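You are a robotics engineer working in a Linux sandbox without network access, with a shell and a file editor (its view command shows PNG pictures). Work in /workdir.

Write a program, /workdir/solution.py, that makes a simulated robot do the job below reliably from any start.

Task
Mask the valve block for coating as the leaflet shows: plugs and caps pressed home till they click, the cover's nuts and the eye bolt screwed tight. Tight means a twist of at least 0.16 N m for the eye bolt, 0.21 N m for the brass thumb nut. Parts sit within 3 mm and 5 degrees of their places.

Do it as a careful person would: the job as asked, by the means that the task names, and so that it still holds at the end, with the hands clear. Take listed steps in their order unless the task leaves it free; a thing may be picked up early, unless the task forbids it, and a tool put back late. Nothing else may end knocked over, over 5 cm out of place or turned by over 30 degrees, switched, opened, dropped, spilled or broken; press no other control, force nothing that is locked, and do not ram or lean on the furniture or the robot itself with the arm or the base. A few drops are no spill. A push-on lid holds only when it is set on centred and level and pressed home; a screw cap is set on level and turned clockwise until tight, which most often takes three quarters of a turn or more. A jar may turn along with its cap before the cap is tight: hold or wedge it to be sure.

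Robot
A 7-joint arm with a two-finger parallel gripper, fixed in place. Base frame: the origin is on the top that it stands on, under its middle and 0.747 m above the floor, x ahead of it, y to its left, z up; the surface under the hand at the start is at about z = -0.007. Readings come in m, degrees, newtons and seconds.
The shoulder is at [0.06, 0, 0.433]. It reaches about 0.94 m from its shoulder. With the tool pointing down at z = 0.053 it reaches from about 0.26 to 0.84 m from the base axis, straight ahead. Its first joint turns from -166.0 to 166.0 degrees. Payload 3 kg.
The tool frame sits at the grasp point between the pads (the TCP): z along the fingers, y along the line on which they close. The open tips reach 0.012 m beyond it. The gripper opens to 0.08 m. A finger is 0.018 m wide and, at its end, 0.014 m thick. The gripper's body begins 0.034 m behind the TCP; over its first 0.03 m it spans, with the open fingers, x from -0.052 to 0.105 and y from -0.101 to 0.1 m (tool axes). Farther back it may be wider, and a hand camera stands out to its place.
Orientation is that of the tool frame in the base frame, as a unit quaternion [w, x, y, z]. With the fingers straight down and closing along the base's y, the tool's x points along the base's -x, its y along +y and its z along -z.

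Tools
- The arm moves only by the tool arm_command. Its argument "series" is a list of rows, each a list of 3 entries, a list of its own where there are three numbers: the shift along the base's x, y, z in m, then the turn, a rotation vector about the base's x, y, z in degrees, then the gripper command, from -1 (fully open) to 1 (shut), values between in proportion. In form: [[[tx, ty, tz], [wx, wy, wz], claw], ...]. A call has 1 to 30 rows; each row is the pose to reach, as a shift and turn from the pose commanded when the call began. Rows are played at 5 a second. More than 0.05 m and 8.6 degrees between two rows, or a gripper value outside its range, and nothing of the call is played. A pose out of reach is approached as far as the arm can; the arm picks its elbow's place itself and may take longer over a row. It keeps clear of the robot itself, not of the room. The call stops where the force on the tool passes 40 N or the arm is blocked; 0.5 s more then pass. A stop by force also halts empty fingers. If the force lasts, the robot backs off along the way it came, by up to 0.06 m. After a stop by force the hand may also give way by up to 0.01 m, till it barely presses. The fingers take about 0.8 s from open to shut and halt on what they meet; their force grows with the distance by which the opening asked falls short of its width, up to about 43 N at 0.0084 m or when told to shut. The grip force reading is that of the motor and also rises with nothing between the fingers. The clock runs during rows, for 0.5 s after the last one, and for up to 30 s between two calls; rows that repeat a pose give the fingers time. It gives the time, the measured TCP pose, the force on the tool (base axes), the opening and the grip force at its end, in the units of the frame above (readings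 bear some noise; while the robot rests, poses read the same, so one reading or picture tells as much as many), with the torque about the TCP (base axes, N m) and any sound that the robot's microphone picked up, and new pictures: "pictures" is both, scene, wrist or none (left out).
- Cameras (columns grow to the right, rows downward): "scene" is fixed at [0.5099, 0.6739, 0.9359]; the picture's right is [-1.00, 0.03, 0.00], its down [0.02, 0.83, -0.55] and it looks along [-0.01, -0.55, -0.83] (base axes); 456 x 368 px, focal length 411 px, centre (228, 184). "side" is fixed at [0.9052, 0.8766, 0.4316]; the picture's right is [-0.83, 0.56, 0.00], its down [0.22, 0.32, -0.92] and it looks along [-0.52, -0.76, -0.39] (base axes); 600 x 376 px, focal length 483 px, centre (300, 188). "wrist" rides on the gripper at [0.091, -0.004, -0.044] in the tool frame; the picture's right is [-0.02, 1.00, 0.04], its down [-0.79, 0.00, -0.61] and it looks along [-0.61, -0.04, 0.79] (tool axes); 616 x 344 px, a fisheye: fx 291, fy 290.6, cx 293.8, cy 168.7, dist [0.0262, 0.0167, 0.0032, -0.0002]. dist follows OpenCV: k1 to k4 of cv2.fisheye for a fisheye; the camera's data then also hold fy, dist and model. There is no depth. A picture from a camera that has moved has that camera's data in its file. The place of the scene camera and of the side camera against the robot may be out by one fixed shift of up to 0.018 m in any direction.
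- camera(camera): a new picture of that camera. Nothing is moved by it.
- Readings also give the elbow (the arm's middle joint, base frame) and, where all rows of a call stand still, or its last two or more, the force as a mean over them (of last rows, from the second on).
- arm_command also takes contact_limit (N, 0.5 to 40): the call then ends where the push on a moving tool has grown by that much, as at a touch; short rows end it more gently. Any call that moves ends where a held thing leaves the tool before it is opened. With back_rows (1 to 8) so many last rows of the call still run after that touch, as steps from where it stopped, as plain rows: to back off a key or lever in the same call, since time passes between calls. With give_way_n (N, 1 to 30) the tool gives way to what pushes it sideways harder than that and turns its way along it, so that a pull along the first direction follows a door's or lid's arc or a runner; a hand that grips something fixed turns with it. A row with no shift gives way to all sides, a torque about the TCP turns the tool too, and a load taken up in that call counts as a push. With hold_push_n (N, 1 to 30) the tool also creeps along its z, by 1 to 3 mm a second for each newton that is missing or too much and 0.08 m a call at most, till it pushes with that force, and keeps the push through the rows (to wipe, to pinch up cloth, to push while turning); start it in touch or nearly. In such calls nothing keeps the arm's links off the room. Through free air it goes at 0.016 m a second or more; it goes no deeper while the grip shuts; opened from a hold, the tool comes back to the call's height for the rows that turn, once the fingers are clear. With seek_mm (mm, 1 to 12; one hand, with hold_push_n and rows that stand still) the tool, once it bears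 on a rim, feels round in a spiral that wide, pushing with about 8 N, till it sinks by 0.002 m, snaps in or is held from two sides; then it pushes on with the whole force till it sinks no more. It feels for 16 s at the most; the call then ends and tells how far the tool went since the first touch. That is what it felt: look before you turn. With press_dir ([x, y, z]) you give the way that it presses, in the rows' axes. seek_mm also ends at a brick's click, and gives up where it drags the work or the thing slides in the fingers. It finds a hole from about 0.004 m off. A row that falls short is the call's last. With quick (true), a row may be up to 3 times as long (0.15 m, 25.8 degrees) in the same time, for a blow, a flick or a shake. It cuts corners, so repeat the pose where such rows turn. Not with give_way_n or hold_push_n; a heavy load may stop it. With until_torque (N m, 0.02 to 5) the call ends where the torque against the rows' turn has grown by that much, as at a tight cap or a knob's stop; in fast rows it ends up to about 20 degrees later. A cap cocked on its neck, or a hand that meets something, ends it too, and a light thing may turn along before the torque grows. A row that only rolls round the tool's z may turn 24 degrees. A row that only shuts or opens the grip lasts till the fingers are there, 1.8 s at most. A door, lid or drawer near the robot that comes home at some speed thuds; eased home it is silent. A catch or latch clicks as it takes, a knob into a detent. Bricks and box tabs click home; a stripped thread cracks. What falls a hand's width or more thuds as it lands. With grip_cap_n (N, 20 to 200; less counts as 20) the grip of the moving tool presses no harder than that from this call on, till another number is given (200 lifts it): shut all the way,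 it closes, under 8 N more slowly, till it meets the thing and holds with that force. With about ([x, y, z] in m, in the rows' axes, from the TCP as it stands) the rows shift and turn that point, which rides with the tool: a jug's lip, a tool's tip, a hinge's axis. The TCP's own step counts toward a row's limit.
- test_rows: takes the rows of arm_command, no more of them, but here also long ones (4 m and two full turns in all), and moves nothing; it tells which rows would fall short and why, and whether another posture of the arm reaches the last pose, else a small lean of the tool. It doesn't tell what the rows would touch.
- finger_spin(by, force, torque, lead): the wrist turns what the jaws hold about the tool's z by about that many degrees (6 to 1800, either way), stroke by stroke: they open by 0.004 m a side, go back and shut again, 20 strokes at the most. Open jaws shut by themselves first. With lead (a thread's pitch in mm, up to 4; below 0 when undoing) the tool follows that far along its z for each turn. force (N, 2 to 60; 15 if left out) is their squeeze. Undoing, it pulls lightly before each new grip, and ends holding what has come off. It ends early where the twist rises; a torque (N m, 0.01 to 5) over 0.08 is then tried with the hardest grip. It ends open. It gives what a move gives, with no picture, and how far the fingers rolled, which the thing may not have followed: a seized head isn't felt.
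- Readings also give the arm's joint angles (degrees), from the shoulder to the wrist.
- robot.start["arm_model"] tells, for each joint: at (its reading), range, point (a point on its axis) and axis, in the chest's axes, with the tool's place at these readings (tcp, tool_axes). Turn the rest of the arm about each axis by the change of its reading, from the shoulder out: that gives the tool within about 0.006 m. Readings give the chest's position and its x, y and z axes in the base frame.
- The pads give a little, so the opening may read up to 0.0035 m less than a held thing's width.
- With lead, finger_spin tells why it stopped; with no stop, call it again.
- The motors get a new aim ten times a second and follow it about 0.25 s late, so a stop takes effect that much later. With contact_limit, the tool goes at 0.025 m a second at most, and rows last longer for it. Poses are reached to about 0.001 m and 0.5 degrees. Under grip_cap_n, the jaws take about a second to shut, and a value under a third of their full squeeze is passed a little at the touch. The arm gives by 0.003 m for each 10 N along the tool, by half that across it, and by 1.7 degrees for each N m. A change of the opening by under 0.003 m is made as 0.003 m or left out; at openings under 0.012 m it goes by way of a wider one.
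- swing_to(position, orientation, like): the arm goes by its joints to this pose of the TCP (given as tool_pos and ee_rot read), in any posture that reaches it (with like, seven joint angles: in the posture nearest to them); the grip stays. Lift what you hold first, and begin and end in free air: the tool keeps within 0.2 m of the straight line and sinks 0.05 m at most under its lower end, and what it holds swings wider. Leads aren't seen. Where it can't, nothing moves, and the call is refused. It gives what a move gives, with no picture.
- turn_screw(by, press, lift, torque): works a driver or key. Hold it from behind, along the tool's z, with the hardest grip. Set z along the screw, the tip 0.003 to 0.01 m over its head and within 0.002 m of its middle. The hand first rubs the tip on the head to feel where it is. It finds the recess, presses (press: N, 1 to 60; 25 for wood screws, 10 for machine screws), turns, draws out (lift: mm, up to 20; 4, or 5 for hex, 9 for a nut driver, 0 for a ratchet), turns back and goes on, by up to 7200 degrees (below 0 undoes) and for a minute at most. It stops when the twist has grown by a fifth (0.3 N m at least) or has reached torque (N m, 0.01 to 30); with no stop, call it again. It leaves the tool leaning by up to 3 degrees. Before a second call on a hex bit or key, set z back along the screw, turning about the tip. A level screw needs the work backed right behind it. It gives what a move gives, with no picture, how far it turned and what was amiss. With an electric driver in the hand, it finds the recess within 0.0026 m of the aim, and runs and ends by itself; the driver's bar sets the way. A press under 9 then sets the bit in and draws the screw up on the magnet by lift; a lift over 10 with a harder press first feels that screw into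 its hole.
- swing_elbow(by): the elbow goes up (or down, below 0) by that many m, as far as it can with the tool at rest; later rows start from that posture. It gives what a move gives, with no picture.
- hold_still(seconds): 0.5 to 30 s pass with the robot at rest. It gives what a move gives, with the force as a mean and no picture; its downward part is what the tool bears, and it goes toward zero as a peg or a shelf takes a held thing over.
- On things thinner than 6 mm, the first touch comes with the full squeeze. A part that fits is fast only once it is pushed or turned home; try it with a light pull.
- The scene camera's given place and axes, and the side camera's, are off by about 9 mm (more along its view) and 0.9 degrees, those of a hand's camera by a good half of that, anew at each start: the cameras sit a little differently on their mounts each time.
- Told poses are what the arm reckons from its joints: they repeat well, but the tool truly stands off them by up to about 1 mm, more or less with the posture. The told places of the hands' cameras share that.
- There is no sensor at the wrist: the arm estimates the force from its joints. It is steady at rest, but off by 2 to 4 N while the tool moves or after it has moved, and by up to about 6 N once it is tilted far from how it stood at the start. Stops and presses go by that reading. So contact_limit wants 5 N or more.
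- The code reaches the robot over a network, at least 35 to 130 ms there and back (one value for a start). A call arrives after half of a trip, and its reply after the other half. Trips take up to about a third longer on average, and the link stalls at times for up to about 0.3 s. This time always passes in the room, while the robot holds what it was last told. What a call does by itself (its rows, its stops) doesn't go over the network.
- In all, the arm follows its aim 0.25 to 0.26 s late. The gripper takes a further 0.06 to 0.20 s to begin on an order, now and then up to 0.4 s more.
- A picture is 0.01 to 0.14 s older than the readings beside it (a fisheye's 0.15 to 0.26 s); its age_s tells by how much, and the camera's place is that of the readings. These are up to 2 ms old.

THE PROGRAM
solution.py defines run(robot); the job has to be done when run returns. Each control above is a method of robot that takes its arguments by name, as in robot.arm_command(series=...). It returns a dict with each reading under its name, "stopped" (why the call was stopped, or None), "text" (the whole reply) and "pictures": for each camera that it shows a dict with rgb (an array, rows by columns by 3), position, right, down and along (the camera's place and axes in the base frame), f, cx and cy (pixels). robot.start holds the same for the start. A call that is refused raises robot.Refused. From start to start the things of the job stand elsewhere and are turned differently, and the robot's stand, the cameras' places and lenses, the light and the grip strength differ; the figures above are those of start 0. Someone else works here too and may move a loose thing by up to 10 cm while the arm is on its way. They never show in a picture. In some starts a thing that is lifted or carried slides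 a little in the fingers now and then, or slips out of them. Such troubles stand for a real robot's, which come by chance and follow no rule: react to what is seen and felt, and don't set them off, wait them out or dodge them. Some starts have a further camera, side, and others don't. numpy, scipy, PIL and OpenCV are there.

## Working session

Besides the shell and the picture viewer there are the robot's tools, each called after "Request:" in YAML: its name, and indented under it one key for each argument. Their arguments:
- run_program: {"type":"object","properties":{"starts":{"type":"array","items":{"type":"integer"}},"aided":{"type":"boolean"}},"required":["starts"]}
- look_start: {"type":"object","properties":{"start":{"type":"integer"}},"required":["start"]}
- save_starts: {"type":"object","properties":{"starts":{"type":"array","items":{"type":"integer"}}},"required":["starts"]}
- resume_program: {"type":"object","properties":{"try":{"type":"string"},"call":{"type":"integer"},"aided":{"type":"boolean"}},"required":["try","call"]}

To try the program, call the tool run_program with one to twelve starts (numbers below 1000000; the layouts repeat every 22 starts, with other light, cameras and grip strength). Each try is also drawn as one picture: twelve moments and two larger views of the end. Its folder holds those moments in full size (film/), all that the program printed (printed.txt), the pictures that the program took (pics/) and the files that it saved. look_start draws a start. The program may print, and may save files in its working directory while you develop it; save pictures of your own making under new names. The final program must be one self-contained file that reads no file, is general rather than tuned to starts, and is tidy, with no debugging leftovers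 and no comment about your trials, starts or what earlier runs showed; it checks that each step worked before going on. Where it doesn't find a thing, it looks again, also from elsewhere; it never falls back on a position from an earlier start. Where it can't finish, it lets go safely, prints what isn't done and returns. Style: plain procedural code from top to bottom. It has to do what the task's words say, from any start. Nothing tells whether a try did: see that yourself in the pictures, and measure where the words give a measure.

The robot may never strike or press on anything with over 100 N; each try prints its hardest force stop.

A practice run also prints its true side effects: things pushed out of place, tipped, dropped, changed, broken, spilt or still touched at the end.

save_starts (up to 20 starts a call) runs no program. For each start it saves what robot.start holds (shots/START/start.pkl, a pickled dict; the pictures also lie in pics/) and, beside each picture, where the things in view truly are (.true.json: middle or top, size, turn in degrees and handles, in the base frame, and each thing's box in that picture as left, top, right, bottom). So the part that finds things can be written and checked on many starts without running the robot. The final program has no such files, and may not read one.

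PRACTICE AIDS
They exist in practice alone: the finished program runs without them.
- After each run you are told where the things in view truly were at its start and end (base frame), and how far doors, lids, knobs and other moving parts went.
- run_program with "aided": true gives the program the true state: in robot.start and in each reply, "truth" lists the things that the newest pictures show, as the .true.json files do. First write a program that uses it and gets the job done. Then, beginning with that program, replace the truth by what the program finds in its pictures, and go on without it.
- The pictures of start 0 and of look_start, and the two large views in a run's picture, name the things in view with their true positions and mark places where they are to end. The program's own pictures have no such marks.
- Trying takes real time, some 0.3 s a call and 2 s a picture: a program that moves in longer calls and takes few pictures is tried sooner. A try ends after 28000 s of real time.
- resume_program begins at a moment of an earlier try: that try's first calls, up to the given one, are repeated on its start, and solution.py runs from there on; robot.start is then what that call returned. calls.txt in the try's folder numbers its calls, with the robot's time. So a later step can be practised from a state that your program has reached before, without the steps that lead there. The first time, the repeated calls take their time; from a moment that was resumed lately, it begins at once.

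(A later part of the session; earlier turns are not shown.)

```bash
cd /workdir && ls && wc -l src/*.py
```

```text
G.sh
L.sh
P.sh
V.py
blocks.pkl
build.sh
dev0.py
dev_tail.py
devlib.py
e_.py
ed.py
m1.py
m2.py
m3.py
m4.py
m5.py
m6.py
m7.py
m8.py
m9.py
pics
runs
sheet.py
shots
solution.py
src
start0
t1.py
t10.py
t11.py
t2.py
t3.py
t4.py
t5.py
t6.py
t7.py
t8.py
t9.py
truthlib.py
v
  118 src/a_head.py
  107 src/b_pictures.py
  113 src/c_arm.py
  150 src/d_space.py
  110 src/e_moves.py
  141 src/f_block.py
   94 src/g_around.py
  147 src/h_parts.py
  124 src/i_fit.py
   94 src/j_survey.py
  151 src/k_grasp.py
  105 src/l_find.py
  135 src/m_handle.py
   95 src/n_fasten.py
   50 src/o_main.py
 1734 total
```

```bash
cd /workdir && cat src/a_head.py src/b_pictures.py src/c_arm.py src/d_space.py
```

```text
"""Mask the valve block: plugs, stud caps, flange cover, thumb nuts and eye bolt.

Lengths are in metres and angles in degrees. A pose is a 4 x 4 matrix in the base frame.
All that is known of the robot and the bench is kept in one record, `job`.
"""
import cv2
import numpy as np
from scipy import ndimage
from scipy.optimize import least_squares, minimize
from scipy.sparse.csgraph import dijkstra
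from scipy.spatial import ConvexHull
from scipy.spatial.transform import Rotation

UP = np.array([0.0, 0.0, 1.0])


class Record:
    """Named values that belong together."""

    def __init__(self, **values):
        vars(self).update(values)


class Trouble(Exception):
    """A step did not work out; the text tells what was seen or felt."""


# ---------------------------------------------------------------- geometry

def unit(v):
    v = np.asarray(v, float)
    return v / (np.linalg.norm(v, axis=-1, keepdims=True) + 1e-12)


def length(v):
    return np.linalg.norm(v, axis=-1)


def angle_between(a, b):
    return np.degrees(np.arccos(np.clip(np.sum(unit(a) * unit(b), -1), -1, 1)))


def bearing(v):
    return np.degrees(np.arctan2(v[1], v[0]))


def wrapped(angle, period=360):
    return (angle + period / 2) % period - period / 2


def turn(axis, angle):
    """Rotation matrices about the axis 'x', 'y' or 'z'; the angle may be an array."""
    i = 'xyz'.index(axis)
    j, k = (i + 1) % 3, (i + 2) % 3
    c, s = np.cos(np.radians(angle)), np.sin(np.radians(angle))
    R = np.zeros(np.shape(angle) + (3, 3))
    R[..., i, i], R[..., j, j], R[..., k, k], R[..., k, j], R[..., j, k] = 1, c, c, s, -s
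    return R


def turn_by(vector):
    return Rotation.from_rotvec(vector, degrees=True).as_matrix()


def turn_vector(R):
    return Rotation.from_matrix(R).as_rotvec(degrees=True)


def turn_onto(a, b):
    """The shortest rotation that takes direction a to direction b."""
    return turn_by(unit(np.cross(a, b)) * angle_between(a, b))


def pose(R=np.eye(3), at=(0, 0, 0)):
    T = np.zeros(np.broadcast_shapes(np.shape(R)[:-2], np.shape(at)[:-1]) + (4, 4))
    T[..., :3, :3], T[..., :3, 3], T[..., 3, 3] = R, at, 1
    return T


def shifted(T, by):
    return pose(T[..., :3, :3], T[..., :3, 3] + by)


def inverse(T):
    return np.linalg.inv(T)


def to_base(T, points):
    return np.asarray(points) @ T[:3, :3].T + T[:3, 3]


def to_local(T, points):
    return (np.asarray(points) - T[:3, 3]) @ T[:3, :3]


def box(T, low, high):
    """A box between two corners that are given in the frame T."""
    low, high = np.array(low, float), np.array(high, float)
    return Record(T=pose(T[:3, :3], to_base(T, (low + high) / 2)), half=np.abs(high - low) / 2)


def box_distance(solid, points):
    d = np.abs(to_local(solid.T, points)) - solid.half
    return length(np.maximum(d, 0)) + np.minimum(d.max(-1), 0)


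def box_skin(solid, step):
    """Points on the faces of a box, at most `step` apart."""
    ticks = [np.linspace(-1, 1, int(np.ceil(2 * h / step)) + 1) for h in solid.half]
    grid = np.stack(np.meshgrid(*ticks), -1).reshape(-1, 3)
    return to_base(solid.T, grid[np.abs(grid).max(1) == 1] * solid.half)


def tool_turn(heading, pitch=0.0, lean=0.0):
    """Tool axes. The hand camera faces `heading`; a positive pitch swings the fingers that way."""
    return turn('z', heading) @ turn('x', lean) @ turn('y', 180.0 - np.asarray(pitch))


# ---------------------------------------------------------------- pictures

def make_view(picture):
    """A picture with its lens data; `told` is the camera pose as given and `T` as corrected."""
    axes = np.stack([picture['right'], picture['down'], picture['along']], 1)
    told = pose(Rotation.from_matrix(axes).as_matrix(), picture['position'])
    rgb = np.asarray(picture['rgb'], np.float32)
    return Record(rgb=rgb, log=np.log(cv2.GaussianBlur(rgb, (0, 0), 0.6) + 8), told=told, T=told,
                  focal=np.array([picture['f'], picture.get('fy', picture['f'])]),
                  centre=np.array([picture['cx'], picture['cy']]) - 0.5,
                  fisheye=picture['dist'] if picture.get('model') == 'fisheye' else None,
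                  free=np.ones(rgb.shape[:2], np.float32))


def lens_radius(view, off_axis):
    if view.fisheye is None:
        return np.tan(np.minimum(off_axis, 1.5))
    return off_axis * np.polyval(np.r_[view.fisheye[::-1], 1], np.minimum(off_axis, 1.5) ** 2)


def project(view, points):
    """The pixels (column, row) at which points of the base frame are seen."""
    c = to_local(view.T, points)
    across = length(c[..., :2]) + 1e-12
    gain = lens_radius(view, np.arctan2(across, c[..., 2])) / across
    return view.centre + view.focal * c[..., :2] * gain[..., None]


def rays(view, pixels):
    """The directions in the base frame along which pixels look."""
    flat = (np.asarray(pixels, float) - view.centre) / view.focal
    table = np.linspace(0, 1.5, 1500)
    off_axis = np.interp(length(flat), lens_radius(view, table), table)[..., None]
    return np.concatenate([unit(flat) * np.sin(off_axis), np.cos(off_axis)], -1) @ view.T[:3, :3].T


def on_level(view, pixels, z):
    """Where the rays of pixels meet the level plane at height z."""
    d = rays(view, pixels)
    return view.T[:3, 3] + d * (z - view.T[2, 3]) / np.minimum(d[..., 2:], -1e-3)


def sample(image, pixels):
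    """Interpolated values of an image at pixels; zero outside it."""
    flat = np.asarray(pixels, np.float32).reshape(-1, 2)
    padded = np.pad(flat, ((0, -len(flat) % 256 + 256), (0, 0))).reshape(-1, 256, 2)
    values = cv2.remap(image, padded, None, cv2.INTER_LINEAR)
    return values.reshape((-1,) + image.shape[2:])[:len(flat)].reshape(np.shape(pixels)[:-1] + image.shape[2:])


def outline_mask(view, clouds, grow=0):
    """The pixels that convex bodies cover, each given as a cloud of points."""
    mask = np.zeros(view.rgb.shape[:2], np.uint8)
    for cloud in clouds:
        pixels = np.clip(project(view, cloud), -2000, 2000)
        cv2.fillConvexPoly(mask, cv2.convexHull(np.round(pixels * 8).astype(np.int32)), 1, shift=3)
    return grown(mask, grow)


def grown(mask, by):
    disc = cv2.getStructuringElement(cv2.MORPH_ELLIPSE, (2 * abs(by) + 1,) * 2)
    return (cv2.dilate if by > 0 else cv2.erode)(mask.astype(np.uint8), disc) > 0


def blank_hand(view, mount, opening, margin):
    """Marks what the hand hides from its own camera, and the dark corners of the lens."""
    tool = view.T @ inverse(mount)
    clouds = [(box_skin(solid, 0.02) + [0, opening / 2, 0]) * [1, side, 1]
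              for solid in FINGER for side in (1, -1)]
    clouds += [np.vstack(clouds[i:i + 3:2]) for i in (2, 3)]
    clouds += [box_skin(box(pose(), (-0.02, y, -0.06), (0.02, y + 0.021, -0.034)), 0.05)
               for y in np.arange(-0.104, 0.1, 0.021)]
    columns, rows = np.meshgrid(np.arange(view.rgb.shape[1]), np.arange(view.rgb.shape[0]))
    outer = length((np.stack([columns, rows], -1) - view.centre) / view.focal) > 0.98
    hidden = outline_mask(view, [to_base(tool, cloud) for cloud in clouds], margin)
    view.free = (~hidden & ~outer).astype(np.float32)


def level_grid(middle, reach, step):
    """A square of points around `middle`; its columns run along x and its rows along y."""
    ticks = np.arange(-round(reach / step), round(reach / step) + 1) * step
    x, y = np.meshgrid(ticks, ticks)
    return np.stack([x, y, 0 * x], -1) + middle


def from_above(view, grid):
    """The picture laid onto a level grid (log colours), and how well each point of it is seen."""
    pixels = project(view, grid)
    sight = view.T[:3, 3] - grid
    weight = grown(sample(view.free, pixels) > 0.99, -2) * (sight[..., 2] / length(sight) ** 2) ** 2
    return sample(view.log, pixels), weight.astype(np.float32)


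def blurred(image, sigma):
    return cv2.GaussianBlur(image, (0, 0), sigma)


def tint(log):
    """Colour without brightness."""
    return log - log.mean(-1, keepdims=True)


def circle(radius, count=32):
    angles = np.linspace(0, 2 * np.pi, count, endpoint=False)
    return radius * np.stack([np.cos(angles), np.sin(angles), 0 * angles], -1)


# ---------------------------------------------------------------- the arm's shape and postures

SHOULDER = np.array([0.06, 0, 0.433])
UPPER_ARM = np.array([0.0825, 0, 0.316])
FOREARM = np.array([-0.0825, 0, 0.384])
WRIST_TO_TCP = np.array([-0.088, 0, 0.207])
FULL_OPENING = 0.08
TIP = 0.012

STAND = [box(pose(), (-0.22, -0.135, 0.065), (0.148, 0.23, 0.103)),
         box(pose(), (-0.1, -0.1, -0.02), (0.11, 0.1, 0.07)),
         box(pose(), (-0.08, -0.08, 0.1), (0.135, 0.08, 0.25)),
         box(pose(), (-0.2, 0.14, 0.1), (-0.12, 0.22, 1.3))]
COLUMN = box(pose(), (-0.01, -0.07, 0.2), (0.13, 0.07, 0.5))
HAND = [box(pose(), (-0.018, -0.101, -0.05), (0.018, 0.101, -0.034)),
        box(pose(), (-0.022, -0.104, -0.075), (0.022, 0.101, -0.045)),
        box(pose(), (-0.03, -0.104, -0.105), (0.03, 0.101, -0.075)),
        box(pose(), (-0.036, -0.095, -0.145), (0.036, 0.085, -0.105)),
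        box(pose(), (-0.052, -0.016, -0.08), (-0.028, 0.016, -0.045)),
        box(pose(turn('y', -35), (0.088, 0, -0.066)), (-0.013, -0.02, -0.015), (0.017, 0.02, 0.014)),
        box(pose(turn('y', -25), (0.055, 0, -0.082)), (-0.03, -0.01, -0.006), (0.03, 0.01, 0.006))]
FINGER = [box(pose(), (-0.009, 0, -0.008), (0.009, 0.014, TIP)),
          box(pose(), (-0.0095, 0.008, -0.014), (0.0095, 0.02, -0.008)),
          box(pose(), (-0.0105, 0.011, -0.034), (0.0105, 0.026, -0.016))]
HAND_SKIN = np.vstack([box_skin(solid, 0.009) for solid in HAND])
FINGER_SKIN = np.vstack([box_skin(solid, 0.005) for solid in FINGER])


def finger_skin(opening):
    finger = FINGER_SKIN + [0, opening / 2, 0]
    return np.vstack([finger, finger * [1, -1, 1]])


def arm_chain(q):
    """The tool's pose at joint angles q, and balls (middles, radii) that enclose the links."""
    R3 = turn('z', q[0]) @ turn('y', q[1]) @ turn('z', q[2])
    R4 = R3 @ turn('y', q[3])
    R5 = R4 @ turn('z', q[4])
    R6 = R5 @ turn('y', q[5])
    elbow = SHOULDER + R3 @ UPPER_ARM
    wrist = elbow + R4 @ FOREARM
    on_forearm = np.array([[0, 0, -0.3, 0.068], [0, 0, -0.23, 0.066], [0, 0.05, -0.16, 0.055],
                           [0, 0.075, -0.09, 0.045], [0, 0.075, -0.01, 0.062], [0, 0.01, 0, 0.066]])
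    on_wrist = np.array([[-0.045, 0, 0, 0.062], [-0.088, 0, -0.03, 0.06], [-0.088, 0, 0.01, 0.056],
                         [-0.088, 0, 0.05, 0.052], [-0.088, 0, 0.085, 0.05]])
    middles = np.vstack([elbow, wrist + on_forearm[:, :3] @ R5.T, wrist + on_wrist[:, :3] @ R6.T])
    radii = np.r_[0.115, on_forearm[:, 3], on_wrist[:, 3]]
    return pose(R6 @ turn('z', q[6]), wrist + R6 @ WRIST_TO_TCP), middles, radii


def postures(job, poses):
    """Joint angles that reach the poses, with the last joint tried in steps: (pose's index, angles)."""
    steps = np.arange(job.limits[6, 0] + 5, job.limits[6, 1] - 4, 3.0)
    index, q7 = np.repeat(np.arange(len(poses)), len(steps)), np.tile(steps, len(poses))
    R6 = poses[index, :3, :3] @ turn('z', -q7)
    back = np.einsum('nji,nj->ni', R6, SHOULDER - poses[index, :3, 3]) + WRIST_TO_TCP
    a, b = length(UPPER_ARM), length(FOREARM)
    cosine = (length(back) ** 2 - a * a - b * b) / (2 * a * b)
    q4 = angle_between(UPPER_ARM, FOREARM) + np.degrees(np.arccos(np.clip(cosine, -1, 1)))
    span = -(turn('y', -q4) @ UPPER_ARM + FOREARM)
    sine = -back[:, 1] / span[:, 0]
    twice = np.repeat(np.flatnonzero((cosine < 0.985) & (np.abs(sine) < 1)), 2)
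    index, q7, q4, R6, back, span = (v[twice] for v in (index, q7, q4, R6, back, span))
    q5 = np.degrees(np.arcsin(sine[twice]))
    q5[1::2] = wrapped(180 - q5[1::2])
    q6 = wrapped(np.degrees(np.arctan2(np.cos(np.radians(q5)) * span[:, 0], span[:, 2])
                            - np.arctan2(back[:, 0], back[:, 2])))
    R3 = R6 @ turn('y', -q6) @ turn('z', -q5) @ turn('y', -q4)
    q1 = np.degrees(np.arctan2(R3[:, 1, 2], R3[:, 0, 2]))
    q2 = np.degrees(np.arccos(np.clip(R3[:, 2, 2], -1, 1)))
    q3 = np.degrees(np.arctan2(R3[:, 2, 1], -R3[:, 2, 0]))
    q = np.vstack([np.c_[q1, q2, q3, q4, q5, q6, q7],
                   np.c_[wrapped(q1 + 180), -q2, wrapped(q3 + 180), q4, q5, q6, q7]])
    good = (joint_room(job, q).min(1) > 4) & (np.abs(q[:, 2]) < 100)
    return np.tile(index, 2)[good], q[good]


def joint_room(job, q):
    return np.minimum(q - job.limits[:, 0], job.limits[:, 1] - q)


def strain(job, q):
    """How awkward postures are: near their limits, twisted, stretched, or far from the present one."""
    cramped = (np.maximum(1 - joint_room(job, q) / 22, 0) ** 2).sum(-1)
    twisted = (q[..., 2] / 70) ** 2 + 0.5 * (q[..., 4] / 120) ** 2
    stretched = np.maximum(1 - (q[..., 3] - 35) / 25, 0) ** 2
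    far = np.abs(q - job.q) @ [1, 1, 1, 1, 0.6, 0.6, 0.5] / 400
    return 1.5 * cramped + twisted + stretched + far


def nearest_posture(job, T, q):
    """The posture for a pose that the arm reaches smoothly from q, or None."""
    _, found = postures(job, T[None])
    if len(found) == 0:
        return None
    best = found[np.argmin(length(found - q))]
    return best if np.abs(best - q).max() < 35 else None


def raised(job, q, by):
    """A posture close to q with the TCP shifted by a vector; the tool may turn a little."""
    goal = arm_chain(q)[0][:3, 3] + by
    for _ in range(4):
        T = arm_chain(q)[0]
        moved = [arm_chain(q + step)[0] for step in np.eye(7)]
        J = np.array([np.r_[M[:3, 3] - T[:3, 3], 0.001 * turn_vector(M[:3, :3] @ T[:3, :3].T)]
                      for M in moved]).T
        q = q + J.T @ np.linalg.solve(J @ J.T + 3e-7 * np.eye(6), np.r_[goal - T[:3, 3], 0, 0, 0])
        q = np.clip(q, job.limits[:, 0] + 5, job.limits[:, 1] - 5)
        q[3] = max(q[3], 40)
    return q


# ---------------------------------------------------------------- free space

WIDE_OPEN = 0.03
WALL_GAP = 0.14


def padded(solid, by):
    return Record(T=solid.T, half=solid.half + by)


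def extend_room(job, points):
    """Walls are taken to be at least WALL_GAP beyond the hull of all that is known to be in the room."""
    job.room = ConvexHull(np.vstack([job.room.points, np.reshape(points, (-1, 3))[:, :2]]))


def depth_inside(hull, points):
    return -(points[..., :2] @ hull.equations[:, :2].T + hull.equations[:, 2]).max(-1)


def wall_distance(job, points):
    return WALL_GAP + depth_inside(job.room, points)


def furniture(job):
    """The large things that both the arm and the hand have to keep clear of."""
    solids = [padded(solid, 0.001) for solid in STAND]
    if job.leaflet is None:
        return solids + [box(pose(), (-1, -1, 0), (1.2, 1, 0.29))]
    solids += [block_body(job), padded(job.leaflet, 0.015)]
    return solids + ([padded(job.holder, 0.003)] if job.holder else [])


def obstacles(job, without=None):
    """All boxes that the hand has to keep clear of."""
    if job.leaflet is None:
        return furniture(job)
    parts = [solid for part in job.parts if part is not without and part is not job.held
             for solid in part_boxes(job, part)]
    return furniture(job) + block_fittings(job) + parts


def hand_clearance(job, T, opening, solids):
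    """How far the hand stays from the boxes, and all but its fingers from the bench and the walls."""
    fingers = to_base(T, finger_skin(opening))
    body = to_base(T, HAND_SKIN)
    least = min(WIDE_OPEN, body[:, 2].min() - job.bench, wall_distance(job, body[::7]).min())
    for points, reach, spare in ((fingers, 0.04 + opening / 2, 0), (body, 0.13, 0.001)):
        middle, lowest = points.mean(0), points[:, 2].min()
        for solid in solids + [COLUMN]:
            top = solid.T[2, 3] + np.abs(solid.T[2, :3]) @ solid.half
            if top > lowest - least - spare and box_distance(solid, middle) < reach + least:
                near = points[points[:, 2] <= top + least + spare]
                least = min(least, box_distance(solid, near).min() - spare)
                if least < -0.01:
                    return least
    return least


def arm_clearance(job, q):
    _, middles, radii = arm_chain(q)
    gaps = [box_distance(solid, middles) - radii for solid in furniture(job)]
    gaps += [middles[:, 2] - radii - job.bench - 0.025, wall_distance(job, middles) - radii + 0.015,
             (box_distance(COLUMN, middles) - radii)[4:]]
    return min(WIDE_OPEN, np.concatenate(gaps).min())


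def clearance(job, q, solids):
    """The least gap that the arm, the hand and what it holds leave in a posture."""
    T = arm_chain(q)[0]
    gaps = [arm_clearance(job, q), hand_clearance(job, T, job.opening, solids), T[2, 3] - 0.016 - job.bench]
    if job.held:
        load = to_base(T @ job.in_hand, np.vstack(shape(job, job.held.kind))[::3])
        gaps += [load[:, 2].min() - job.bench] + [box_distance(solid, load).min() for solid in solids]
    return min(gaps)


def reachable(job, poses, costs):
    """Yields those of the poses that the arm reaches, each with its best posture, the cheapest first."""
    index, q = postures(job, poses)
    cost = np.asarray(costs)[index] + strain(job, q)
    tried = np.zeros(len(poses), int)
    for k in np.argsort(cost):
        if tried[index[k]] < 4:
            tried[index[k]] += 1
            if arm_clearance(job, q[k]) > 0.008:
                tried[index[k]] = 4
                yield Record(index=index[k], T=poses[index[k]], q=q[k], cost=cost[k])


def leg_is_clear(job, a, b, solids):
    """Whether the joints can go straight from a to b; gaps may be as narrow as at the leg's ends."""
    ends = [(arm_chain(q)[0][:3, 3], clearance(job, q, solids)) for q in (a, b)]
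    count = int(np.abs(b - a) @ [0.8, 0.8, 0.7, 0.6, 0.25, 0.25, 0.15]) + 3
    for share in sorted(np.linspace(0, 1, count)[1:-1], key=lambda s: s * 7 % 1):
        q = a + share * (b - a)
        at = arm_chain(q)[0][:3, 3]
        needed = min([0.02] + [gap - 0.002 + 0.1 * length(at - end) for end, gap in ends])
        if clearance(job, q, solids) < needed:
            return False
    return True


def waypoints(job, ends):
    """Postures by which the arm may get from one end to the other: lifted, drawn back, or tucked in."""
    stops, places = [], [arm_chain(q)[0] for q in ends]
    for q, T in zip(ends, places):
        outward, inward = unit(T[:3, 3] * [1, 1, 0]), job.middle + UP * 0.2 - T[:3, 3]
        stops += [raised(job, q, by) for by in (
            UP * 0.05, UP * 0.1, UP * 0.18, UP * 0.28, -0.06 * T[:3, 2], -0.15 * T[:3, 2], inward / 2, inward,
            0.06 * outward + 0.03 * UP, 0.14 * outward + 0.1 * UP, 0.2 * outward + 0.25 * UP)]
    azimuths = np.linspace(bearing(places[0][:, 3]), bearing(places[1][:, 3]), 3)
    return stops + [np.array([azimuth, 5, 0, 135, 0, 40, q7])
                    for azimuth in azimuths for q7 in np.linspace(ends[0][6], ends[1][6], 3)]


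def shortest_way(job, stops, solids):
    """The stops along the shortest chain of clear legs from the first stop to the second, or None."""
    lengths = length(stops[:, None] - stops) + 25
    clear = np.zeros(lengths.shape, bool)
    while True:
        before = dijkstra(lengths, indices=1, return_predecessors=True)[1]
        if before[0] < 0:
            return None
        chain = [0]
        while chain[-1] != 1:
            chain.append(before[chain[-1]])
        for a, b in zip(chain, chain[1:]):
            clear[a, b] = clear[a, b] or leg_is_clear(job, stops[a], stops[b], solids)
            if not clear[a, b]:
                lengths[a, b] = lengths[b, a] = 0
                break
        else:
            return list(stops[chain[1:]])


def route(job, goal):
    """Postures that lead from the present one to `goal` through free space, or None."""
    solids, ends = obstacles(job), [job.q, goal]
    if leg_is_clear(job, *ends, solids):
        return [goal]
    planned = waypoints(job, ends)
    scattered = np.repeat(planned + 8 * ends, 3, 0)
    scattered = np.clip(job.chance.normal(scattered, 12), job.limits[:, 0] + 5, job.limits[:, 1] - 5)
    for stops in (planned, planned + [q for q in scattered if q[3] > 40]):
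        way = shortest_way(job, np.array(ends + [q for q in stops if clearance(job, q, solids) > 0.012]), solids)
        if way:
            return way
    return None
```

```bash
cd /workdir && cat src/e_moves.py src/f_block.py src/g_around.py
```

```text
# ---------------------------------------------------------------- moving and looking

def take_readings(job, reply):
    w, x, y, z = reply['ee_rot']
    job.tool = pose(Rotation.from_quat([x, y, z, w]).as_matrix(), reply['tool_pos'])
    job.q, job.opening = np.array(reply['joint angles'], float), reply['opening']
    job.squeeze, job.twist = reply['gripper_force'], reply['wrist_torque'][2]


def call(job, control, aim=None, **arguments):
    """Works one control of the robot and takes over its readings; `aim` is the pose that it commands."""
    try:
        reply = getattr(job.robot, control)(**arguments)
    except job.robot.Refused as refusal:
        raise Trouble(f'the robot refused {control}: {refusal}') from refusal
    take_readings(job, reply)
    job.aim = job.tool if reply['stopped'] or 'hold_push_n' in arguments else job.aim if aim is None else aim
    job.clicked = job.clicked or any(word in str(reply.get('heard')) for word in ('snap', 'click'))
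    return reply


def move(job, T, step=0.02, **options):
    """Takes the tool straight to a pose, with at most that step in each row."""
    shift, spin = T[:3, 3] - job.aim[:3, 3], turn_vector(T[:3, :3] @ job.aim[:3, :3].T)
    count = min(int(max(length(shift) / step, length(spin) / 6)) + 1, 30)
    rows = [[(k / count * shift).tolist(), (k / count * spin).tolist(), job.claw] for k in range(1, count + 1)]
    return call(job, 'arm_command', T, series=rows, **options)


def move_freely(job, T, step=0.02):
    reply = move(job, T, step)
    if reply['stopped'] or length(T[:3, 3] - job.tool[:3, 3]) > 0.004:
        raise Trouble(f'a move ended short: {reply["stopped"]}')


def stay(job, rows, **options):
    return call(job, 'arm_command', series=[[[0, 0, 0], [0, 0, 0], job.claw]] * rows, **options)


def set_fingers(job, opening, force=200):
    job.claw = float(np.clip(1 - 2 * opening / FULL_OPENING, -1, 1))
    return stay(job, 2, grip_cap_n=force)


def swing(job, q, T=None):
    """Takes the joints straight to a posture, in parts where they turn far or the tool would swing wide."""
    line = np.array([arm_chain(job.q + share * (q - job.q))[0][:3, 3] for share in np.linspace(0, 1, 9)])
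    wide = length(line - np.linspace(line[0], line[-1], 9)).max() > 0.14
    if wide or line[:, 2].min() < line[[0, -1], 2].min() - 0.035 or np.abs(q - job.q).max() > 130:
        swing(job, (job.q + q) / 2)
        return swing(job, q, T)
    T = arm_chain(q)[0] if T is None else T
    x, y, z, w = Rotation.from_matrix(T[:3, :3]).as_quat().tolist()
    try:
        reply = call(job, 'swing_to', T, position=T[:3, 3].tolist(), orientation=[w, x, y, z], like=q.tolist())
    except Trouble:
        if np.abs(q - job.q).max() < 25:
            raise
        swing(job, (job.q + q) / 2)
        return swing(job, q, T)
    if reply['stopped']:
        raise Trouble(f'a swing ended short: {reply["stopped"]}')


def travel(job, T, q):
    """Takes the tool through free space to a pose, in the posture q."""
    stops = route(job, q)
    if stops is None:
        raise Trouble('no free way leads there')
    for stop in stops[:-1]:
        swing(job, stop)
    swing(job, q, T)


def look(job):
    """A picture from the hand camera, once the arm has come to rest."""
    call(job, 'hold_still', seconds=0.5)
    view = make_view(job.robot.camera(camera='wrist')['pictures']['wrist'])
    view.T = view.told @ job.camera_fix
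    blank_hand(view, job.mount @ job.camera_fix, job.opening, 5 if job.calibrated else 25)
    return view


def in_sight(eye, point, solids):
    line = point + unit(eye - point) * np.arange(0.012, length(eye - point), 0.006)[:, None]
    return all(box_distance(solid, line).min() > 0.004 for solid in solids)


def look_at(job, point, distance, sides=UP, facing=None):
    """Looks at a point from about that far and, as nearly as the arm can, from one of the given sides."""
    mount, solids = job.mount @ job.camera_fix, obstacles(job)
    heading, pitch, lean, rise, far = (v.ravel() for v in np.meshgrid(
        np.arange(0, 360, 20.0), [-60, -40, -20, 0, 20], [-20, 0, 20], [-0.2, 0.05], [1, 1.4, 2], indexing='ij'))
    R = tool_turn(heading, pitch, lean)
    sight = np.einsum('nij,nj->ni', R @ mount[:3, :3], unit(np.c_[0 * rise, rise, 0 * rise + 1]))
    eyes = point - sight * distance * far[:, None]
    poses = pose(R, eyes - R @ mount[:3, 3])
    astray = angle_between(-sight[:, None], np.reshape(sides, (-1, 3))).min(1)
    costs = (astray / 25) ** 2 + 3 * (far - 1) + np.abs(lean) / 150
    if facing is not None:
        costs += (wrapped(heading - facing) / 40) ** 2
    chosen = np.argsort(costs)[:600]
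    screens = [solid for solid in (job.leaflet, job.holder, *STAND) if solid]
    for way in reachable(job, poses[chosen], costs[chosen]):
        if in_sight(eyes[chosen[way.index]], point, screens) and clearance(job, way.q, solids) > 0.02:
            travel(job, way.T, way.q)
            return look(job)
    raise Trouble('there is no place to look from')


# ---------------------------------------------------------------- the valve block

# The block's frame lies in the middle of its top, x along it and away from the flange.
# All sizes of the kit are for a block 0.26 m long; job.size tells how much larger this one is.
BLOCK = np.array([0.26, 0.119, 0.0389])
HOLES = [('red', 0.0463, 0, 0.0100), ('red', 0.1124, 0, 0.0100),
         ('blue', 0.0132, 0, 0.0071), ('blue', 0.0463, 0.0389, 0.0071), ('blue', 0.0793, -0.0389, 0.0071),
         ('green', 0.0793, 0, 0.005), ('green', 0.0463, -0.0389, 0.005),
         ('eye bolt', -0.0296, 0.0038, 0.0045),
         ('open', -0.0296, -0.0408, 0.0071), ('open', 0.0793, 0.0389, 0.0071)]
STUDS = [('cap', x, y, 0.004, 0.0198) for x in (0.0132, 0.1123) for y in (0.0408, -0.0408)]
STUDS += [('nut', -0.0975, y, 0.003, 0.0303) for y in (0.035, -0.035)]
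FLANGE = ((-0.119, -0.0486, 0), (-0.0755, 0.0486, 0.0039))
# The kinds of part in the leaflet's order, each with the height of its lower end when set in and when home.
ORDER = {'red': (-0.009, -0.0112), 'blue': (-0.009, -0.0112), 'green': (-0.009, -0.0112), 'cap': (0.003, 0),
         'cover': (0.005, 0.005), 'nut': (0.026, 0.018), 'eye bolt': (-0.0035, -0.012)}
TIGHT = {'nut': 0.21, 'eye bolt': 0.16}


def list_seats():
    """The places of the parts in their order; `rim` is the height at which a part that misses is stopped."""
    places = [(kind, x, y, 0, number) for number, (kind, x, y, _) in enumerate(HOLES)]
    places += [(kind, x, y, top, None) for kind, x, y, _, top in STUDS]
    places += [('cover', STUDS[-1][1], 0, STUDS[-1][4], None)]
    return [Record(kind=kind, at=np.array([x, y, ORDER[kind][0]]), rim=rim, hole=hole)
            for wanted in ORDER for kind, x, y, rim, hole in places if kind == wanted]


def pattern_sum(image, offsets, step):
    """For each cell of a level grid, the mean of the image at the given offsets from it."""
    cells = np.round(offsets[:, :2] / step).astype(int)
    pad = np.abs(cells).max()
    padded, (rows, columns) = np.pad(image, pad), image.shape
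    return sum(padded[pad + y:pad + y + rows, pad + x:pad + x + columns] for x, y in cells) / len(cells)


def find_block(view, middle, reach):
    """The block as a grey slab with its pattern of dark holes: (score, pose, size)."""
    step = 0.003
    grid = level_grid(middle, reach, step)
    log, weight = from_above(view, grid)
    seen = weight > 0
    if seen.mean() < 0.05:
        return 0, pose(), 1
    light, blue = log.mean(-1), blurred(log[..., 2] - log[..., 0], 1)
    dark = seen * np.clip((blurred(light, 3.5) - blurred(light, 1)) / 0.2, 0, 1)
    grey = seen * np.clip((blue - np.percentile(blue[seen], 25) - 0.06) / 0.12, 0, 1)
    holes = np.array([[x, y, 0] for _, x, y, _ in HOLES])
    plain = np.array([[x, y, 0] for x in (-0.058, -0.008) for y in (-0.04, -0.02, 0.02, 0.04)])
    rim = np.array([[x, y, 0] for x in (-1, -0.5, 0, 0.5, 1) for y in (-1, 0, 1) if abs(x) == 1 or y])
    layers = ((dark, holes), (dark, plain), (grey, rim * [0.118, 0.05, 0]), (grey, rim * [0.155, 0.085, 0]))
    best = (0, pose(), 1)
    for size in (0.94, 0.98, 1.02, 1.06, 1.1):
        for yaw in np.arange(0, 360, 3):
            R = turn('z', yaw)
            spots, flat, inside, outside = (pattern_sum(image, size * at @ R.T, step) for image, at in layers)
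            score = (spots - flat) * np.maximum(inside - outside, 0)
            if score.max() > best[0]:
                best = (score.max(), pose(R, grid.reshape(-1, 3)[score.argmax()]), size)
    return best


def peak_offsets(strength):
    """The place (in cells, interpolated) and height of the highest value in each row."""
    rows = np.arange(len(strength))
    at = strength[:, 1:-1].argmax(1) + 1
    before, top, after = (strength[rows, at + k] for k in (-1, 0, 1))
    return at + np.clip(0.5 * (before - after) / np.minimum(before - 2 * top + after, -1e-9), -1, 1), top


def measure_hole(view, middle, radius, search):
    """The middle of a dark round hole in a level face near `middle`, or None where none is seen."""
    pixel = length(middle - view.T[:3, 3]) / view.focal[0]
    light, spokes = np.sqrt(view.rgb.mean(-1)), circle(1, 40)
    if sample(view.free, project(view, middle + spokes * radius * 1.2)).min() < 0.99:
        return None
    trials = level_grid(middle, search, max(pixel * 0.7, search / 10)).reshape(-1, 1, 3)
    outside, inside = (sample(light, project(view, trials + spokes[::2] * (radius + k * pixel))) for k in (1.2, -1.2))
    middle = trials[np.tanh(outside - inside).mean(1).argmax(), 0]
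    across = np.arange(-12, 13) * pixel / 4
    for _ in range(2):
        profiles = sample(light, project(view, middle + spokes[:, None] * (radius + across)[:, None]))
        at, slope = peak_offsets(ndimage.gaussian_filter1d(profiles, 2.5, axis=1, order=1))
        found = across[0] + at * pixel / 4
        design, weight = np.c_[spokes[:, :2], np.ones(len(spokes))], np.clip(slope / 0.06, 0.01, 1)
        misfit = np.zeros(len(spokes))
        for _ in range(5):
            w = weight / (1 + (misfit / (0.5 * pixel)) ** 2)
            fit = np.linalg.lstsq(design * w[:, None], found * w, rcond=None)[0]
            misfit = design @ fit - found
        middle = middle + [fit[0], fit[1], 0]
    round_enough = np.mean((np.abs(misfit) < 0.7 * pixel) & (slope > 0.025)) > 0.7
    return middle if round_enough and abs(fit[2]) < 0.06 * radius + 0.6 * pixel else None


def sight_holes(job, view, search, block=None):
    """The empty holes that a view shows: rows of (x, y, z in the block's frame, column, row)."""
    block = job.block if block is None else block
    rows = []
    for number, (_, x, y, radius) in enumerate(HOLES):
        if number not in job.filled:
            middle = measure_hole(view, to_base(block, job.size * np.array([x, y, 0])), job.size * radius, search)
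            if middle is not None:
                rows.append(np.r_[x, y, 0, project(view, middle)])
    return np.reshape(rows, (-1, 5))


def calibrate(job, views):
    """Finds from the holes sighted in several views where the block stands, how large it is, and
    how the hand camera truly sits. Gives the typical misfit in pixels."""
    def adopt(p):
        job.camera_fix = pose(turn_by(p[:3]), p[3:6] / 1000)
        job.block, job.size = pose(turn('z', p[6]), p[7:10] / 1000), p[10] / 100
        job.bench = job.block[2, 3] - job.size * BLOCK[2]
        for view in views:
            view.T = view.told @ job.camera_fix

    def misfits(p):
        adopt(p)
        seen = [(project(view, to_base(job.block, job.size * view.holes[:, :3])) - view.holes[:, 3:]).ravel()
                for view in views]
        expected = np.r_[p[:3] / 0.6, p[3:6] / 5, (job.bench + 0.005) / 0.008, (job.size - 1.02) / 0.08]
        return np.concatenate(seen + [0.2 * expected])

    start = np.r_[turn_vector(job.camera_fix[:3, :3]), 1000 * job.camera_fix[:3, 3],
                  bearing(job.block[:, 0]), 1000 * job.block[:3, 3], 100 * job.size]
    fit = least_squares(misfits, start, loss='soft_l1', f_scale=0.4)
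    fit = least_squares(misfits, fit.x, loss='cauchy', f_scale=0.5)
    return np.median(np.abs(misfits(fit.x)))


def block_body(job):
    return box(job.block, job.size * BLOCK * [-0.5, -0.5, -1], job.size * BLOCK * [0.5, 0.5, 0])


def block_fittings(job):
    """Boxes around the studs and the flange."""
    corners = [((x - radius, y - radius, 0), (x + radius, y + radius, top)) for _, x, y, radius, top in STUDS]
    return [box(job.block, *job.size * np.array(pair)) for pair in corners + [FLANGE]]


# ---------------------------------------------------------------- the leaflet and the parts' holder

LEAFLET = np.array([0.40, 0.295])
LEAFLET_SLOPE = 55
HOLDER = np.array([0.164, 0.091, 0.021])


def polish(score, start, steps, rounds=200):
    """The values near `start` with the highest score, and that score."""
    start, steps = np.array(start, float), np.array(steps, float)
    simplex = np.vstack([np.zeros(len(start)), np.eye(len(start))])
    fit = minimize(lambda p: -score(start + p * steps), simplex[0], method='Nelder-Mead',
                   options=dict(initial_simplex=simplex, maxfev=rounds, xatol=0.03, fatol=np.inf))
    return start + fit.x * steps, -fit.fun


def find_leaflet(job, views):
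    """The leaflet as a light, sloping card on the darker bench: (score, the space that it takes)."""
    maps = [np.dstack([blurred(cv2.dilate(view.log[..., 1:].mean(-1), np.ones((3, 3))), 1.5) * view.free,
                       view.free]) for view in views]
    edge = [(x, 0, 0, -1) for x in np.linspace(-0.46, 0.46, 8)]
    edge += [(x, y, 2 * x, 0) for x in (-0.5, 0.5) for y in (0.06, 0.17, 0.3, 0.5)]
    edge = np.array(edge)

    def contrast(x, y, yaw, size, band):
        flat = edge[:, :2] * LEAFLET * size + np.array([-band, band])[:, None, None] * edge[:, 2:]
        points = flat @ (turn('z', yaw) @ turn('x', LEAFLET_SLOPE))[:, :2].T
        points = points + np.stack([x, y, 0 * x + job.bench], -1)[..., None, None, :]
        total, count = 0, 0.5
        for view, image in zip(views, maps):
            light, free = np.moveaxis(sample(image, project(view, points)), -1, 0)
            seen = free.min(-2) > 0.99
            total = total + seen * np.tanh((light[..., 0, :] - light[..., 1, :]) / 0.7)
            count = count + seen
        sides = (total / count).reshape(np.shape(x) + (4, 4)).mean(-1)
        return (sides.mean(-1) + sides.min(-1)) / 2

    x, y, _ = level_grid(to_base(job.block, (0, 0.15, 0)), 0.4, 0.02).reshape(-1, 3).T
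    trials = [(bearing(job.block[:, 0]) + yaw, size) for yaw in range(-72, 73, 6) for size in (0.98, 1.07, 1.16)]
    scores = np.array([contrast(x, y, yaw, size, 0.02) for yaw, size in trials])
    k, i = np.unravel_index(scores.argmax(), scores.shape)
    found = [x[i], y[i], *trials[k]]
    for band in (0.016, 0.008):
        found, score = polish(lambda p: contrast(*p, band), found, [0.008, 0.008, 2, 0.03])
    width, height = LEAFLET * found[3]
    face = pose(turn('z', found[2]) @ turn('x', LEAFLET_SLOPE), (found[0], found[1], job.bench))
    return score, box(face, (-width / 2, 0, -0.12), (width / 2, height, 0))


def hidden_by(view, solids, grow):
    return outline_mask(view, [box_skin(solid, 0.05) for solid in solids
                               if angle_between(view.T[:3, 2], solid.T[:3, 3] - view.T[:3, 3]) < 85], grow)


def edge_slopes(view, grid, free):
    """How the picture's colour changes over a level grid: the products xx, xy, yy and a weight."""
    pixels = project(view, grid)
    log, weight = from_above(view, grid)
    log = blurred(log + 1.5 * tint(log), 0.7)
    gy, gx = np.gradient(log, axis=(0, 1))
    weight = np.sqrt(weight) * grown(sample(free, pixels) > 0.99, -2)
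    return (gx * gx).mean(-1), (gx * gy).mean(-1), (gy * gy).mean(-1), weight


def find_holder(job, views):
    """The wooden holder, on any of its faces, by the four edges of its top: (score, its box)."""
    step, yaws = 0.003, np.arange(0, 180, 3)
    frees = [view.free * ~hidden_by(view, [block_body(job), job.leaflet, STAND[0]], 2) for view in views]
    best = (0, None)
    for order in ((0, 1, 2), (0, 2, 1), (1, 2, 0)):
        long, wide, high = job.size * HOLDER[list(order)]
        grid = level_grid(np.r_[to_base(job.block, (0.12, 0, 0))[:2], job.bench + high], 0.45, step)
        slopes = [edge_slopes(view, grid, free) for view, free in zip(views, frees)]
        weights = sum(slope[3] for slope in slopes) + 0.5
        edges = {}
        for yaw in yaws:
            c, s = np.float32(turn('z', yaw)[:2, 0])
            edges[yaw] = 0.1 / weights
            for xx, xy, yy, weight in slopes:
                across = c * c * xx + 2 * c * s * xy + s * s * yy
                edges[yaw] += weight / weights * across / (across + 8 * (xx + yy - across) + 0.025 ** 2)
        along = np.linspace(-0.44, 0.44, 12)[:, None]
        for yaw in yaws:
            x, y, _ = turn('z', yaw).T
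            sides = [pattern_sum(edges[yaw], end * long * x + along[::2] * wide * y, step) for end in (-0.5, 0.5)]
            sides += [pattern_sum(edges[(yaw + 90) % 180], end * wide * y + along * long * x, step)
                      for end in (-0.5, 0.5)]
            score = (sides[0] * sides[1]) ** 0.2 * (sides[2] * sides[3]) ** 0.3
            if score.max() > best[0]:
                top = pose(turn('z', yaw), grid.reshape(-1, 3)[score.argmax()])
                best = (score.max(), box(top, (-long / 2, -wide / 2, -high), (long / 2, wide / 2, 0)))
    return best
```

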